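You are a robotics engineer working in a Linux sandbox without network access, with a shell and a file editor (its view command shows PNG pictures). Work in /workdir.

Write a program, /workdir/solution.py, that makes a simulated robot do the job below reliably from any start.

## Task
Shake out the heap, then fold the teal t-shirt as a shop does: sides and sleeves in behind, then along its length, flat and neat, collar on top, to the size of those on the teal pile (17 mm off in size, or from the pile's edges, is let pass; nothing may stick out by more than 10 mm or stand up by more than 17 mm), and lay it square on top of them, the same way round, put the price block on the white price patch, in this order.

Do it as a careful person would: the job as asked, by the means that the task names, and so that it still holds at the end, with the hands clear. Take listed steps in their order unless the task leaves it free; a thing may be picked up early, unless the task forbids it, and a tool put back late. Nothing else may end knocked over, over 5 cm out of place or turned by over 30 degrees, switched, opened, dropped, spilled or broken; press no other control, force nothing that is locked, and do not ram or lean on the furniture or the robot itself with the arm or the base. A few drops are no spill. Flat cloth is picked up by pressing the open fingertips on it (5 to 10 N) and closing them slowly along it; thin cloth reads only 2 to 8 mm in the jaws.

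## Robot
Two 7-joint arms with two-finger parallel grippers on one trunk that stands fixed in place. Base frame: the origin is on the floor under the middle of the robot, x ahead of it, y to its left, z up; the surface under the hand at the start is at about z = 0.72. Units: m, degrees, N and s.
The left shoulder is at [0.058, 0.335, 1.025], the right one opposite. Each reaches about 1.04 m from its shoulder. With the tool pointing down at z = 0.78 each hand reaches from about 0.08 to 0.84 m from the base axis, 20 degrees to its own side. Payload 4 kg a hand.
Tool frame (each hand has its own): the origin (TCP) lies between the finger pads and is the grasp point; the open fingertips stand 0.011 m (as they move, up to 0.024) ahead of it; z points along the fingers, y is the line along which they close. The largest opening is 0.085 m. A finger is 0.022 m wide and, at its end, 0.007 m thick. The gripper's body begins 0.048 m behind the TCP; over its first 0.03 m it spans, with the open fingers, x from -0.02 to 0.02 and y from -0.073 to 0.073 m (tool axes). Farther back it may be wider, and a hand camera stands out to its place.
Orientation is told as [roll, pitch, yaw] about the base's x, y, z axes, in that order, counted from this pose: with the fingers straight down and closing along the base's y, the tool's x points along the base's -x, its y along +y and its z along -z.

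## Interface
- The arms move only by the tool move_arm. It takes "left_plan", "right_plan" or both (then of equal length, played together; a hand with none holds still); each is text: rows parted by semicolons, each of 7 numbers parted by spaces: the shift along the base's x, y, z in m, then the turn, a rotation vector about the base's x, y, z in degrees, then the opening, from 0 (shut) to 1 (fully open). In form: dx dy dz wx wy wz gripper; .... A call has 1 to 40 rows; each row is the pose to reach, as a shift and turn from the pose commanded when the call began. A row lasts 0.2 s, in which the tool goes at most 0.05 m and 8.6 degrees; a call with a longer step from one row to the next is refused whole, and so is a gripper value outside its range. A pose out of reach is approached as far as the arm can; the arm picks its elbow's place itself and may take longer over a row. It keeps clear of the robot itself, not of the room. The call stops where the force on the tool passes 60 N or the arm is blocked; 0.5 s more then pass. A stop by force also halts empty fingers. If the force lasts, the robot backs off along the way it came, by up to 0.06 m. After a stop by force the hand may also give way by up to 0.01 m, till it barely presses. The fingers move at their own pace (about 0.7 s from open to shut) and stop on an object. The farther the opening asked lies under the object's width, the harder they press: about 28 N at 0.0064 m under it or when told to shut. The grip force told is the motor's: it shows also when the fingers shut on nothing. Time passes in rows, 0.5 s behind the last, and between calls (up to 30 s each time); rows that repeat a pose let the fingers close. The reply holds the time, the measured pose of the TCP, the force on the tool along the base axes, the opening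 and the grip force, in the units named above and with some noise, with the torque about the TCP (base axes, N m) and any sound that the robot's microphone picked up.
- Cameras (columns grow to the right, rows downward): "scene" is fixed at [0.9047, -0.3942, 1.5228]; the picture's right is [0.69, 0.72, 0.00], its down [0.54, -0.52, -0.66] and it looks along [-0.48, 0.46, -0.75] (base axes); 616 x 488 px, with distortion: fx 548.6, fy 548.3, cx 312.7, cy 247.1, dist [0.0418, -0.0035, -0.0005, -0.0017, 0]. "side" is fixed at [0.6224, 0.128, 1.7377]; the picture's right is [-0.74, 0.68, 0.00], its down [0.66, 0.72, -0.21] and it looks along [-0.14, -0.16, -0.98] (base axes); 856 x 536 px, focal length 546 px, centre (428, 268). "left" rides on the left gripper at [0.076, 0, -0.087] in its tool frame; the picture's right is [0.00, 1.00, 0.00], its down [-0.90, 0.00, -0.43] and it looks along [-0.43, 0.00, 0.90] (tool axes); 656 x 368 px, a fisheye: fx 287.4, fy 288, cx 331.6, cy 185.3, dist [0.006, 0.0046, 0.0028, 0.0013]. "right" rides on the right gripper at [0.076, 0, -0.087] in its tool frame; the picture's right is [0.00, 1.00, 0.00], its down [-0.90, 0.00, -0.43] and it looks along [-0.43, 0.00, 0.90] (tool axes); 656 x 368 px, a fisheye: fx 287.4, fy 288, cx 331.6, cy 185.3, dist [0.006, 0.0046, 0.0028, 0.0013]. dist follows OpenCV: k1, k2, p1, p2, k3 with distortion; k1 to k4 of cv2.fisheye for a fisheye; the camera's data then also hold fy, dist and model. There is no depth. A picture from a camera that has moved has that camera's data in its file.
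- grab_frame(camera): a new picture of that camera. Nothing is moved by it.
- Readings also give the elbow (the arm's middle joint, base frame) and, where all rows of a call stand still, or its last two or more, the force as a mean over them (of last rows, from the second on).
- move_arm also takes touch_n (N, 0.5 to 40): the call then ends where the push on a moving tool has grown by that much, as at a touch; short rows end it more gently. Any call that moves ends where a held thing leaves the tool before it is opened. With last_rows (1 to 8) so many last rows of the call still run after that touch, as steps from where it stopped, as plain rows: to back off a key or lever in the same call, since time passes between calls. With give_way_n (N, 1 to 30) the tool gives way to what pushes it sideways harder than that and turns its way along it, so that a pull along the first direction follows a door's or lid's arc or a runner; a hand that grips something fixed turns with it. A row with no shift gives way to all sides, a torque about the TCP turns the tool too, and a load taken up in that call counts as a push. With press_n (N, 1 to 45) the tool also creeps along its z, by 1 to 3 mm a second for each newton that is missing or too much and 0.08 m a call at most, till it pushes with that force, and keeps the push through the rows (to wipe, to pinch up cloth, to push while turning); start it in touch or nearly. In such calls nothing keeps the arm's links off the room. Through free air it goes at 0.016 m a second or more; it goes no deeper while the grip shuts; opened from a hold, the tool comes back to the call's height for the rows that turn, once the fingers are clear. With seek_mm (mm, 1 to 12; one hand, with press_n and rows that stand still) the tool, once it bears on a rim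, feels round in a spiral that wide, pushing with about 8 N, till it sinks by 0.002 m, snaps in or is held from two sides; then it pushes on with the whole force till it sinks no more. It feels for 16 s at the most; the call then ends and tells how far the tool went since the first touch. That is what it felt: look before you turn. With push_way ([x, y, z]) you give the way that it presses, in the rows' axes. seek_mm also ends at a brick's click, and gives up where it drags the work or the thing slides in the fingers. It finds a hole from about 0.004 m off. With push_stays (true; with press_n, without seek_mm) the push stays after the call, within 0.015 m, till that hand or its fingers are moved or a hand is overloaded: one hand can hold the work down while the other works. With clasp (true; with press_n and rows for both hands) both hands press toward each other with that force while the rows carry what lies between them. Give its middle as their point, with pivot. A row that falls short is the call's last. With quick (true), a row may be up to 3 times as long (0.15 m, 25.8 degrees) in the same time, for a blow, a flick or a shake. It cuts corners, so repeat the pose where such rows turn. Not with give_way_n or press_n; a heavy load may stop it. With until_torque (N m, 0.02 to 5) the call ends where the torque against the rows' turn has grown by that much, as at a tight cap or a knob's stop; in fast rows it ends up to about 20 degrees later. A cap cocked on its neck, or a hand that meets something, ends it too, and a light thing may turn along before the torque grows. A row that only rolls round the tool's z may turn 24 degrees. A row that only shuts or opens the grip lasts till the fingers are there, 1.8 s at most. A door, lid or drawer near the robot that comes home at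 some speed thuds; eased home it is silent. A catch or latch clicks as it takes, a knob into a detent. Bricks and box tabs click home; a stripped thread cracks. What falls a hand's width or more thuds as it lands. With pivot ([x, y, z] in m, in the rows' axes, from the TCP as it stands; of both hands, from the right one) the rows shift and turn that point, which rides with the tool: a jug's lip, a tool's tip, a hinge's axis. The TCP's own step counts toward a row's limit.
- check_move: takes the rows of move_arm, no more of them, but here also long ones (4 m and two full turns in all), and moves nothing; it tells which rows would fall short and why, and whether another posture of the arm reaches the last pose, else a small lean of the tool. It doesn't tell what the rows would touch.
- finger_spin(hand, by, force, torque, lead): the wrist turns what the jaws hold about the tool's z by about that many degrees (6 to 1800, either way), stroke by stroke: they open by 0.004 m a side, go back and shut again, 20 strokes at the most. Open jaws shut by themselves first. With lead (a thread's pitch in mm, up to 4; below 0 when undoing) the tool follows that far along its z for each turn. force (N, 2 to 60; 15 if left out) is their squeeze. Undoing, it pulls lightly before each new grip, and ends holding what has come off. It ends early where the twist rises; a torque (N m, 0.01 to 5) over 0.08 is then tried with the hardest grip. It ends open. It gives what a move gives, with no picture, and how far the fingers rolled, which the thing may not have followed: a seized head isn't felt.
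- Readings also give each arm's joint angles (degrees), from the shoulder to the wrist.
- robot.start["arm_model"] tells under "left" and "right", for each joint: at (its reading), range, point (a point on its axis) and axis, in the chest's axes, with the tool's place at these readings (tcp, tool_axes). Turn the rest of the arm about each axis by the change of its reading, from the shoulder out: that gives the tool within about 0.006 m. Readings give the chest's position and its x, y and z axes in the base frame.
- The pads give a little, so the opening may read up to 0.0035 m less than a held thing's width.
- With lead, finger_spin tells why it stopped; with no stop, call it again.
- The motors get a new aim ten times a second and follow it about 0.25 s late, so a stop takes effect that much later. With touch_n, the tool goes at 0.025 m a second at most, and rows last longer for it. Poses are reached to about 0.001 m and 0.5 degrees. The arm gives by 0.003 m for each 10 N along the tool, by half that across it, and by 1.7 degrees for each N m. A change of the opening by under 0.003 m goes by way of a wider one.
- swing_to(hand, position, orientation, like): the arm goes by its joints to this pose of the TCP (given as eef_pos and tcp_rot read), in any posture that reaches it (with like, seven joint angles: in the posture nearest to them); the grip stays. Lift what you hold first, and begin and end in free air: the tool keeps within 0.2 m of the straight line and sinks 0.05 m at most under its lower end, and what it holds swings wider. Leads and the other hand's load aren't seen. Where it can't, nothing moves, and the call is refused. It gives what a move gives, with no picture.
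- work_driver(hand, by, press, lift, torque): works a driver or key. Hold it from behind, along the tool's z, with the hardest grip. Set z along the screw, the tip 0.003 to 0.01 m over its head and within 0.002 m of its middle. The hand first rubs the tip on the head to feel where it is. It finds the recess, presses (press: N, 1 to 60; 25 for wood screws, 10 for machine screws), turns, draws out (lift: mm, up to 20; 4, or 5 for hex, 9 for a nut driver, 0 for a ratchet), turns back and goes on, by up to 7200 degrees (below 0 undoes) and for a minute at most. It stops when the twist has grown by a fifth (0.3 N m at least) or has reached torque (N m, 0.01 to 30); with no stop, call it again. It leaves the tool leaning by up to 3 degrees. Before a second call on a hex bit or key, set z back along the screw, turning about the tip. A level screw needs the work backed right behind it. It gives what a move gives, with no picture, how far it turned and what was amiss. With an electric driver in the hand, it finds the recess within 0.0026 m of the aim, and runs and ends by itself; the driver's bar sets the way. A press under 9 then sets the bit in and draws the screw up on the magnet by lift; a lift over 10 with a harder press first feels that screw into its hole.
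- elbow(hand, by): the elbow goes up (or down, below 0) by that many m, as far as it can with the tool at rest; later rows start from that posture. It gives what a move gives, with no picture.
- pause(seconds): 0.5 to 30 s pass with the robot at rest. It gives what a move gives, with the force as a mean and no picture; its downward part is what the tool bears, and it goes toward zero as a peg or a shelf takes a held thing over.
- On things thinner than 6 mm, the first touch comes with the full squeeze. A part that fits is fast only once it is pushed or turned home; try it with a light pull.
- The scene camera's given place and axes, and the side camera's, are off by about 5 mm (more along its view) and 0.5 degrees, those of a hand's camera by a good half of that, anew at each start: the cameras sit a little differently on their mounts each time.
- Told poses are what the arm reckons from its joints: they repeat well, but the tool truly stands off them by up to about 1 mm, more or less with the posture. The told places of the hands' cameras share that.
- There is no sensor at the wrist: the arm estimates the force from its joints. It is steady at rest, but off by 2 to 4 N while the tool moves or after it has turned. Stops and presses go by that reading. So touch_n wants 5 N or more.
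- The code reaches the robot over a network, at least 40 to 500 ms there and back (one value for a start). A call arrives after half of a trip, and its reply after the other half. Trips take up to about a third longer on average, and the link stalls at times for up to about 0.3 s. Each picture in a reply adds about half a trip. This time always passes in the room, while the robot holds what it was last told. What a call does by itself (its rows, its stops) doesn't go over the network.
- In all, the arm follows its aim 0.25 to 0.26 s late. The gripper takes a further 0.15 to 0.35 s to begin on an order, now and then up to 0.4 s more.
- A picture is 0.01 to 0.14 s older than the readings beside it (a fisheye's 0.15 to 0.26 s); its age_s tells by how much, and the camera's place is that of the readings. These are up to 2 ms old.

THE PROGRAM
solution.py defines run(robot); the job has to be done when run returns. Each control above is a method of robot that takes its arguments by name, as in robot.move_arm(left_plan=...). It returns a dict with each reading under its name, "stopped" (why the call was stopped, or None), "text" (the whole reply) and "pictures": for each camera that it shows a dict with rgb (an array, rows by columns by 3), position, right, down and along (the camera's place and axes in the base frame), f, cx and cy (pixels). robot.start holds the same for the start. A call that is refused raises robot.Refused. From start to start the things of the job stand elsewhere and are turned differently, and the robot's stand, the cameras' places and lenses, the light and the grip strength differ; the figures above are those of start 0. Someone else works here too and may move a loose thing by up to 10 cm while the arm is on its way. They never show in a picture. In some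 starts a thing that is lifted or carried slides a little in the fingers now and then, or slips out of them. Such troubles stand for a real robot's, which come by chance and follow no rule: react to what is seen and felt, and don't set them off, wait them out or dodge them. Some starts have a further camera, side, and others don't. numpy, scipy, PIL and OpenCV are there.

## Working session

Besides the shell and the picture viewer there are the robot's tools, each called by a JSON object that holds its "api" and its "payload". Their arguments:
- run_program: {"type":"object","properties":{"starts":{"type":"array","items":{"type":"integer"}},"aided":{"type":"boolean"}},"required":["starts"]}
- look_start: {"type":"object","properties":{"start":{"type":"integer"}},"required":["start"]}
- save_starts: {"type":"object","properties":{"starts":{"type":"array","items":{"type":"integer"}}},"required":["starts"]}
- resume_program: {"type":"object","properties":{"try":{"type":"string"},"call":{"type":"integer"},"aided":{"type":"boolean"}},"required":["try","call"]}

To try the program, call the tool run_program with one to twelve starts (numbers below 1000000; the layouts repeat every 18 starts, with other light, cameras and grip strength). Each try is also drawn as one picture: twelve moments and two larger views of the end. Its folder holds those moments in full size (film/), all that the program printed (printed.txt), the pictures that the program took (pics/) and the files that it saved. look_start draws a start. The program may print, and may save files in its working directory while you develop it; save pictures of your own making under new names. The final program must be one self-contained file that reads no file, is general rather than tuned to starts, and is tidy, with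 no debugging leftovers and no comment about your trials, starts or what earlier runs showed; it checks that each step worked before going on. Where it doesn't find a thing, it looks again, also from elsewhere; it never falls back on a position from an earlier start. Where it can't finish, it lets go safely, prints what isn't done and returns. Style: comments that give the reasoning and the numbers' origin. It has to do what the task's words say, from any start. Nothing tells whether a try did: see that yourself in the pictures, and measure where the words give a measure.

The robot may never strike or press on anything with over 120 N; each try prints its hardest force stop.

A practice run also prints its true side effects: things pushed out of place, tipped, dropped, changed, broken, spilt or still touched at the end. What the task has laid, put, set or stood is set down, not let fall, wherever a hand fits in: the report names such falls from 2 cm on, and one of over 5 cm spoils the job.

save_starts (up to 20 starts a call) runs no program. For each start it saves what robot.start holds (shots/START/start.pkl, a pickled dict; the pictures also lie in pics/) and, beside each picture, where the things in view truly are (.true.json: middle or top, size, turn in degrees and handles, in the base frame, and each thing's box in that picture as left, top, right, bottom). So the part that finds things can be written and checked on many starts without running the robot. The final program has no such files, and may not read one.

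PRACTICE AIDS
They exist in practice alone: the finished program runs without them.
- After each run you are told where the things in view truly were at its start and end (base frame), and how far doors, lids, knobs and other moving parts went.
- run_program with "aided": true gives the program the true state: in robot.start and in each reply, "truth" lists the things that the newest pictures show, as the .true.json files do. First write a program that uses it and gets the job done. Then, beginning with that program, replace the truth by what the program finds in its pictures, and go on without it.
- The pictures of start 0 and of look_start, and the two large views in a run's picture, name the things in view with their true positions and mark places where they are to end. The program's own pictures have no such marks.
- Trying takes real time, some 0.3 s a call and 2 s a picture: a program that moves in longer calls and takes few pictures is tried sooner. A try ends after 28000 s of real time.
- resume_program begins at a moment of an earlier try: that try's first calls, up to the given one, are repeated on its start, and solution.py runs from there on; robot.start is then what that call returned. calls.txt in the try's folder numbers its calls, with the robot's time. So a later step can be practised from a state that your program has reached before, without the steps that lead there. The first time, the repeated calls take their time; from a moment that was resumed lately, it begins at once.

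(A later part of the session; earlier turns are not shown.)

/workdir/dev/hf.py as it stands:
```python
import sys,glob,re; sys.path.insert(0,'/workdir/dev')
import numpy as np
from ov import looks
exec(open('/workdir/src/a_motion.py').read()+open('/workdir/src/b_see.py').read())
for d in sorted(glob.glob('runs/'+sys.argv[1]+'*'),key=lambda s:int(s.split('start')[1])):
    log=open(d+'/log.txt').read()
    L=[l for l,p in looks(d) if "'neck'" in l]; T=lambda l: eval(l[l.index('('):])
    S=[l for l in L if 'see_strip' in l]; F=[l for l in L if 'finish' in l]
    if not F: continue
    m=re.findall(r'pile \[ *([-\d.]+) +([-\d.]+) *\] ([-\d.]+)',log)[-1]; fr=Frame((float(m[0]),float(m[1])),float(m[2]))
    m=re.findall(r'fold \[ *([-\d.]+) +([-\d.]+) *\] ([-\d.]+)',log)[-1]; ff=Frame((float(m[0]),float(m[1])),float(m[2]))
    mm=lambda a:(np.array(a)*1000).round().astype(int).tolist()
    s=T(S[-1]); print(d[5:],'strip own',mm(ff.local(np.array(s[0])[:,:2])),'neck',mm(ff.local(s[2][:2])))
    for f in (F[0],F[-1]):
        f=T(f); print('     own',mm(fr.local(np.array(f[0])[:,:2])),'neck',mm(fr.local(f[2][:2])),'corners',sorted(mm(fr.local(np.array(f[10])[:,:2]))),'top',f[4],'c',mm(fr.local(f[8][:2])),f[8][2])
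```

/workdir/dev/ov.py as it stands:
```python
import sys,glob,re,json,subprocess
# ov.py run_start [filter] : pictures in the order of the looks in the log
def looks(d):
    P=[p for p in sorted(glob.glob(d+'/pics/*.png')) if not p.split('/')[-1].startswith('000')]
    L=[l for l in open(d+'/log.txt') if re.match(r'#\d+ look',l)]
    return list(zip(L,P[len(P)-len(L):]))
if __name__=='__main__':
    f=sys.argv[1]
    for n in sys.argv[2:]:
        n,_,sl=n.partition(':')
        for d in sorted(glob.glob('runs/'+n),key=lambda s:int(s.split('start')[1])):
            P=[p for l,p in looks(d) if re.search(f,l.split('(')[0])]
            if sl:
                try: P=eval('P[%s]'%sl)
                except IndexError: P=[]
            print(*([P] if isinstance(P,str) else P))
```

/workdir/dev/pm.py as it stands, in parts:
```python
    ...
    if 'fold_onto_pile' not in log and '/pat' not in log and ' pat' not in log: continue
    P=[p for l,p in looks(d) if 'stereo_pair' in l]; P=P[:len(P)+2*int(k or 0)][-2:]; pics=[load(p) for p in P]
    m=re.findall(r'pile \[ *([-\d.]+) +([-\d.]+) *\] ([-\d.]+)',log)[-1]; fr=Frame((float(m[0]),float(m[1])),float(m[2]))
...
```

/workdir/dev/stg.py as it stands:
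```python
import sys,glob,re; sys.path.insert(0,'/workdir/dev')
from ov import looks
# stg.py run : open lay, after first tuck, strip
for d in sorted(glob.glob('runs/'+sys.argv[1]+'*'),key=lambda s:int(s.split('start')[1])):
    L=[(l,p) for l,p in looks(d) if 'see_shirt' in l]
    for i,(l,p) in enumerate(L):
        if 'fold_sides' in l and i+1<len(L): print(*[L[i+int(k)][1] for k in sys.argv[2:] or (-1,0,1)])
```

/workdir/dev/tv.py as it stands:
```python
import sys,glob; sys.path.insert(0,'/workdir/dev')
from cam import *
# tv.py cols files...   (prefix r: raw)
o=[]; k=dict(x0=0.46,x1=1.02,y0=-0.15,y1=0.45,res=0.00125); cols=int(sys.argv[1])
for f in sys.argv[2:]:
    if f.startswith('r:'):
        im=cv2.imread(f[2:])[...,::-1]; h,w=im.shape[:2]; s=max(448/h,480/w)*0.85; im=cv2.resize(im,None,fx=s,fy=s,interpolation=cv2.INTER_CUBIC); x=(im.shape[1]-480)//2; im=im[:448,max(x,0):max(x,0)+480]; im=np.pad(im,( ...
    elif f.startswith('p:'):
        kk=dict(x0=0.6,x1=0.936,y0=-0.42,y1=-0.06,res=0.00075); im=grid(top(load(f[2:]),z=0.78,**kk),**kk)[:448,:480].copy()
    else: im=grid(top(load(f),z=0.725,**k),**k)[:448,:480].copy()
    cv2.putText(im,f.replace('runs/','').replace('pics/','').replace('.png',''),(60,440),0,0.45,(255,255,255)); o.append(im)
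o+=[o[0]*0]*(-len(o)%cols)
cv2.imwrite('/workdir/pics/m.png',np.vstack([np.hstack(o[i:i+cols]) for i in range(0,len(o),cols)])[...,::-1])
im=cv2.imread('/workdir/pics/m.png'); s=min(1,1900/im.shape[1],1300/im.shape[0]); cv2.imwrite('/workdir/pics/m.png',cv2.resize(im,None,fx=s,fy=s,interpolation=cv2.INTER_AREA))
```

View /workdir/runs/037_start22/film.png

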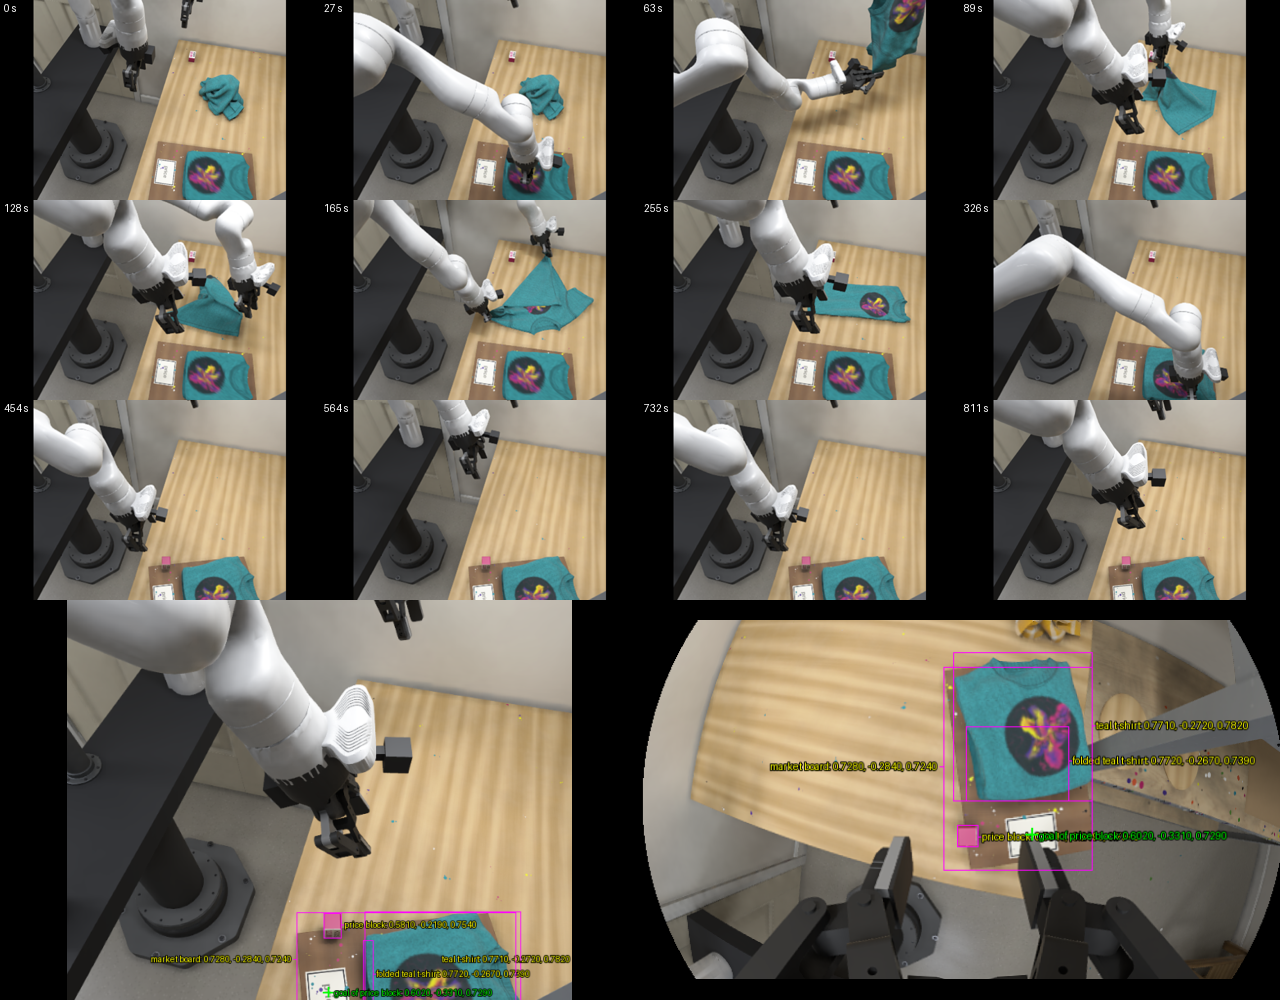

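```bash
cd /workdir && python3 dev/hf.py 037; sed -i "s/if 'stereo_pair' in l/if 'finish' in l or 'meas' in l/" dev/pm.py; python3 dev/pm.py 037; cp pics/m.png pics/m1.png; python3 dev/tv.py 6 $(python3 dev/stg.py 037 -1) ; cp pics/m.png pics/m2.png;  python3 dev/tv.py 6 $(python3 dev/stg.py 037 1)
```

```text
037_start18 strip own [[-203, 36], [-203, -31], [129, 54], [144, -42]] neck [211, -13]
     own [[90, 44], [91, -35], [41, 62], [44, -30]] neck [98, -4] corners [[-109, 78], [-98, -80], [81, 99], [102, -87]] top 0.806 c [-6, 1] 0.783
     own [[91, 45], [93, -36], [44, 59], [46, -30]] neck [100, -4] corners [[-109, -74], [-107, 82], [82, 98], [105, -87]] top 0.801 c [-6, 2] 0.782
037_start19 strip own [[-200, 43], [-191, -21], [144, 54], [128, -55]] neck [214, -17]
     own [[72, 48], [80, -27], [70, 62], [43, -29]] neck [101, 4] corners [[-110, 74], [-100, -89], [78, 108], [103, -85]] top 0.801 c [-6, -1] 0.783
     own [[73, 50], [81, -26], [71, 61], [43, -28]] neck [104, 4] corners [[-111, 76], [-99, -90], [92, 87], [103, -87]] top 0.799 c [-5, 0] 0.782
037_start21 strip own [[-202, 29], [-201, -43], [139, 46], [133, -73]] neck [214, 8]
     own [[85, 37], [68, -42], [51, 41], [60, -35]] neck [102, 32] corners [[-108, 76], [-102, -86], [81, 117], [103, -81]] top 0.812 c [-6, 2] 0.782
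     own [[85, 36], [69, -41], [52, 42], [60, -35]] neck [103, 33] corners [[-110, 78], [-101, -88], [78, 108], [103, -80]] top 0.802 c [-6, 3] 0.781
037_start22 strip own [[-185, 37], [-178, -7], [123, 54], [162, -21]] neck [215, -33]
     own [[74, 44], [79, -44], [39, 54], [71, -1]] neck [112, -20] corners [[-104, -82], [-95, 89], [95, 106], [110, -93]] top 0.805 c [-1, 1] 0.784
     own [[76, 39], [85, -42], [40, 50], [74, -4]] neck [115, -24] corners [[-101, -85], [-97, 87], [97, 101], [110, -95]] top 0.802 c [0, 0] 0.782
037_start23 strip own [[-194, 29], [-206, -32], [119, 42], [130, -53]] neck [213, -11]
     own [[76, 37], [82, -54], [21, 51], [31, -31]] neck [104, -4] corners [[-109, 82], [-100, -83], [90, 97], [103, -85]] top 0.807 c [-8, 1] 0.784
     own [[77, 37], [83, -55], [24, 50], [39, -30]] neck [108, -5] corners [[-110, 84], [-102, -83], [94, 89], [104, -86]] top 0.8 c [-7, 2] 0.782
037_start24 strip own [[-196, 43], [-183, -38], [142, 50], [126, -27]] neck [216, 17]
     own [[58, 50], [63, -27], [42, 46], [52, -23]] neck [93, 27] corners [[-109, 79], [-99, -76], [99, -70], [104, 92]] top 0.811 c [-10, 5] 0.788
     own [[66, 49], [66, -30], [47, 47], [54, -22]] neck [103, 25] corners [[-103, 87], [-99, -75], [104, -73], [108, 97]] top 0.803 c [-7, 6] 0.783
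037_start28 strip own [[-207, 20], [-216, -52], [119, 64], [118, -58]] neck [212, -3]
     own [[78, 23], [87, -39], [16, 59], [23, -47]] neck [89, 4] corners [[-112, -83], [-106, 86], [86, 88], [95, -82]] top 0.805 c [-14, -2] 0.786
     own [[83, 20], [90, -42], [20, 56], [24, -48]] neck [94, 1] corners [[-112, -84], [-106, 87], [91, 83], [95, -87]] top 0.8 c [-13, -3] 0.783
037_start29 strip own [[-193, -1], [-188, -47], [122, 62], [124, -45]] neck [208, -24]
     own [[81, 22], [87, -45], [49, 48], [59, -22]] neck [102, -18] corners [[-110, 75], [-102, -92], [89, 99], [103, -98]] top 0.807 c [-4, -4] 0.783
     own [[81, 20], [91, -48], [50, 46], [61, -24]] neck [107, -18] corners [[-109, 74], [-101, -94], [87, 94], [104, -102]] top 0.801 c [-3, -6] 0.781
037_start30 strip own [[-179, 40], [-194, -34], [117, 58], [155, -39]] neck [209, -18]
     own [[60, 30], [66, -50], [44, 61], [47, -17]] neck [102, -15] corners [[-117, -67], [-109, 91], [92, 101], [116, -67]] top 0.804 c [-12, 4] 0.784
     own [[64, 29], [67, -52], [46, 60], [47, -17]] neck [106, -17] corners [[-116, -67], [-111, 92], [92, 100], [119, -69]] top 0.801 c [-11, 4] 0.782
037_start32 strip own [[-205, 20], [-206, -51], [123, 66], [131, -67]] neck [214, 0]
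     own [[86, 24], [91, -52], [36, 53], [60, -34]] neck [100, -5] corners [[-100, 84], [-99, -81], [95, -97], [101, 91]] top 0.806 c [-4, 0] 0.784
     own [[90, 26], [93, -47], [37, 54], [61, -31]] neck [101, 0] corners [[-101, -84], [-94, 88], [93, -93], [100, 94]] top 0.798 c [-3, 1] 0.782
037_start34 strip own [[-196, 27], [-205, -35], [118, 42], [147, -49]] neck [212, -12]
     own [[78, 38], [84, -49], [36, 53], [64, -21]] neck [103, -8] corners [[-107, -83], [-105, 84], [85, 104], [101, -92]] top 0.806 c [-6, 1] 0.784
     own [[82, 35], [85, -50], [40, 53], [66, -24]] neck [105, -8] corners [[-108, 84], [-107, -84], [88, 98], [102, -96]] top 0.8 c [-5, 1] 0.782
037_start18 ends [-115.  120.] edges [[87, -84], [89, -88], [97, -90], [100, -93], [101, -93]] W 194 print [-31. -13.] top ['0.801']
037_start19 ends [-118.  118.] edges [[88, -83], [90, -90], [101, -91], [104, -89], [96, -86]] W 196 print [-23. -11.] top ['0.799']
037_start21 ends [-116.  117.] edges [[84, -88], [93, -90], [100, -98], [100, -98], [95, -88]] W 198 print [-26.  11.] top ['0.802']
037_start22 ends [-114.  121.] edges [[85, -92], [87, -94], [97, -97], [100, -96], [99, -97]] W 198 print [-20. -24.] top ['0.802']
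037_start23 ends [-115.  119.] edges [[88, -85], [92, -86], [97, -95], [99, -97], [96, -96]] W 196 print [-33.  -9.] top ['0.8']
037_start24 ends [-118.  119.] edges [[87, -87], [90, -89], [99, -90], [98, -90], [96, -87]] W 189 print [-15.  -1.] top ['0.803']
037_start28 ends [-117.  108.] edges [[89, -90], [89, -93], [92, -97], [90, -98], [87, -96]] W 190 print [-42.  -8.] top ['0.8']
037_start29 ends [-110.  117.] edges [[86, -86], [89, -88], [94, -97], [99, -99], [94, -99]] W 198 print [-25.  -6.] top ['0.801']
037_start30 ends [-119.  120.] edges [[91, -87], [90, -92], [96, -99], [101, -100], [100, -98]] W 201 print [-23. -13.] top ['0.801']
037_start32 ends [-109.  113.] edges [[85, -88], [85, -88], [93, -92], [97, -95], [96, -93]] W 191 print [-29.  -1.] top ['0.798']Traceback (most recent call last):
  File "/workdir/dev/pm.py", line 15, in <module>
    V=[sample(p,level(MAP,z)) for p in pics]; M=[max(teal_parts(v),key=lambda m:at_places(m*1.0,g).sum()) for v in V]; c=Cloth(V[0],M[0]&M[1]); rim=fr.local(c.rim)
                                                                                                                               ~^^^
IndexError: list index out of range
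```

View /workdir/pics/m1.png

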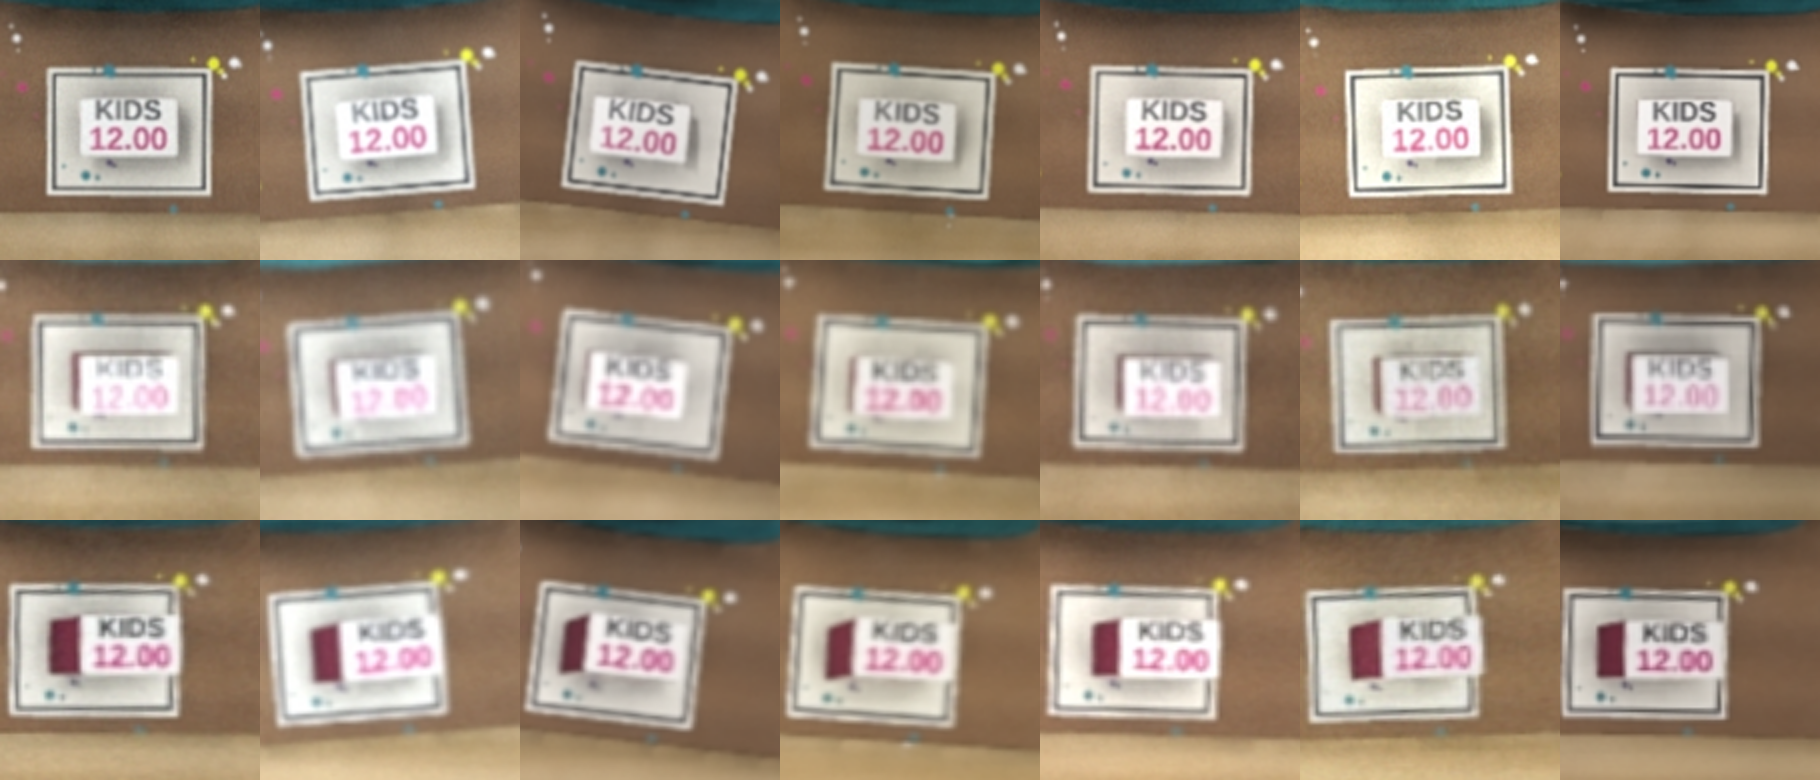

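View /workdir/pics/m2.png

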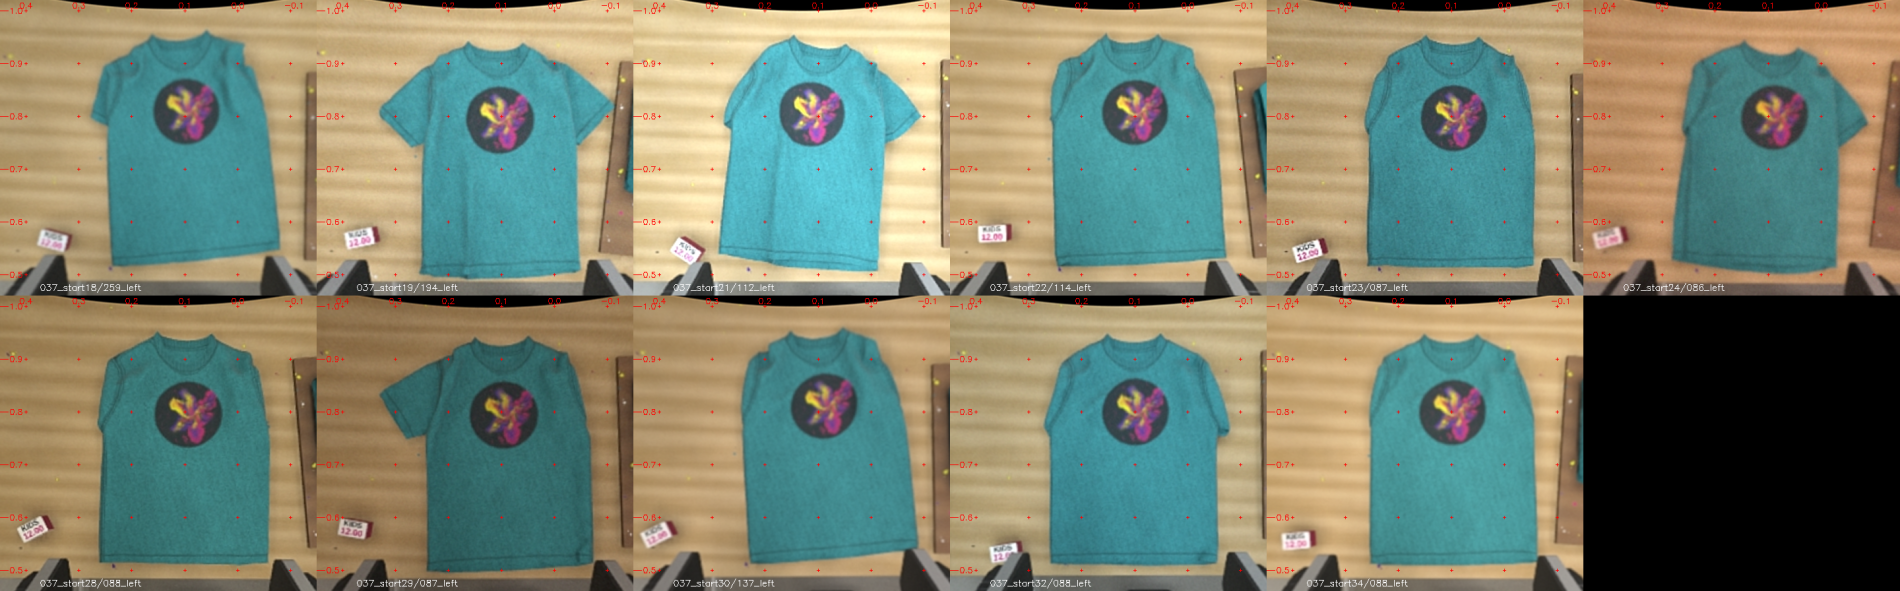

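View /workdir/pics/m.png

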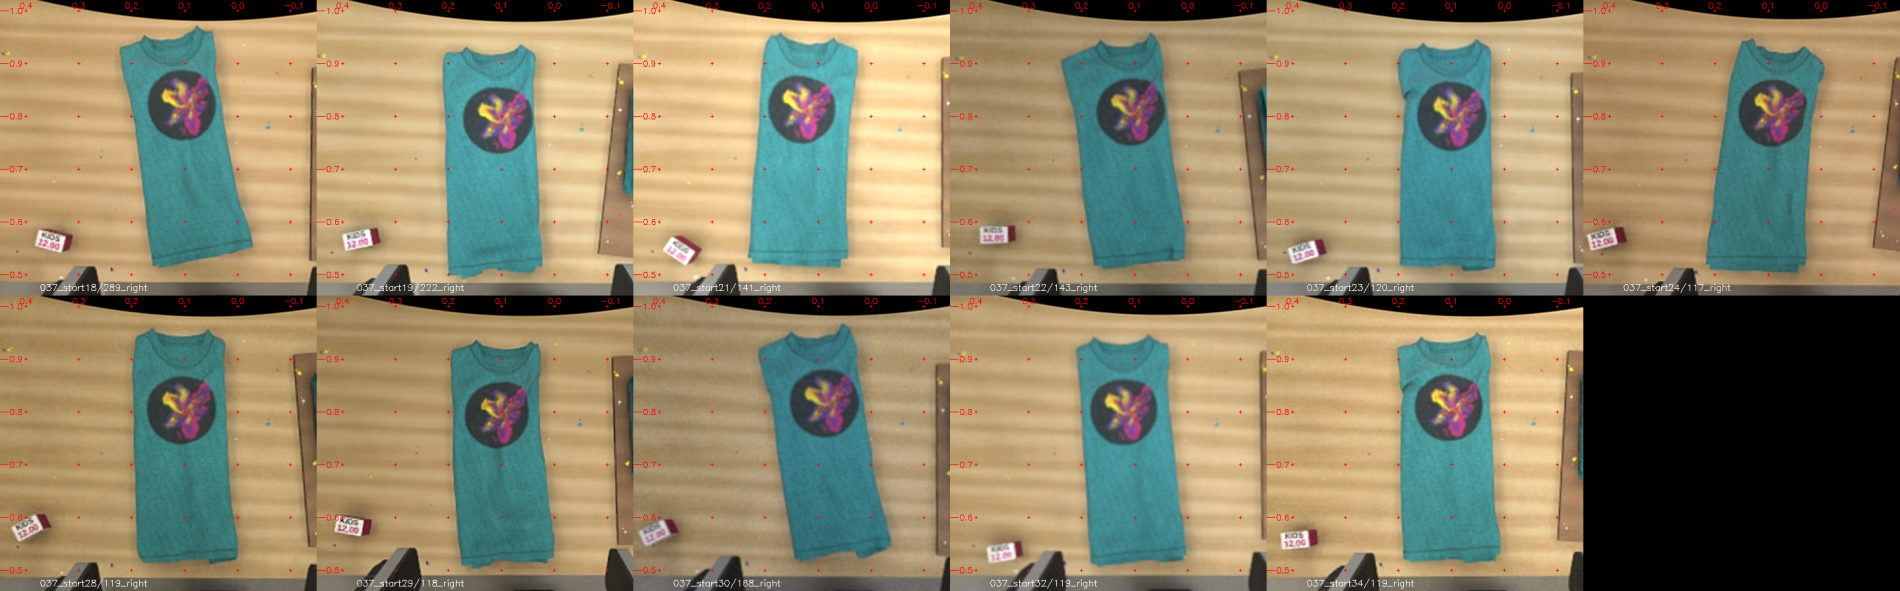

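```bash
cd /workdir && sed -i "s/; pics=\[load(p) for p in P\]/; pics=[load(p) for p in P]\n    if len(P)<2: continue/" dev/pm.py; python3 dev/pm.py 037 >/dev/null; cp pics/m.png pics/m1.png; python3 dev/tv.py 6 $(python3 dev/stg.py 037 0)
```

```text
(no output)
```

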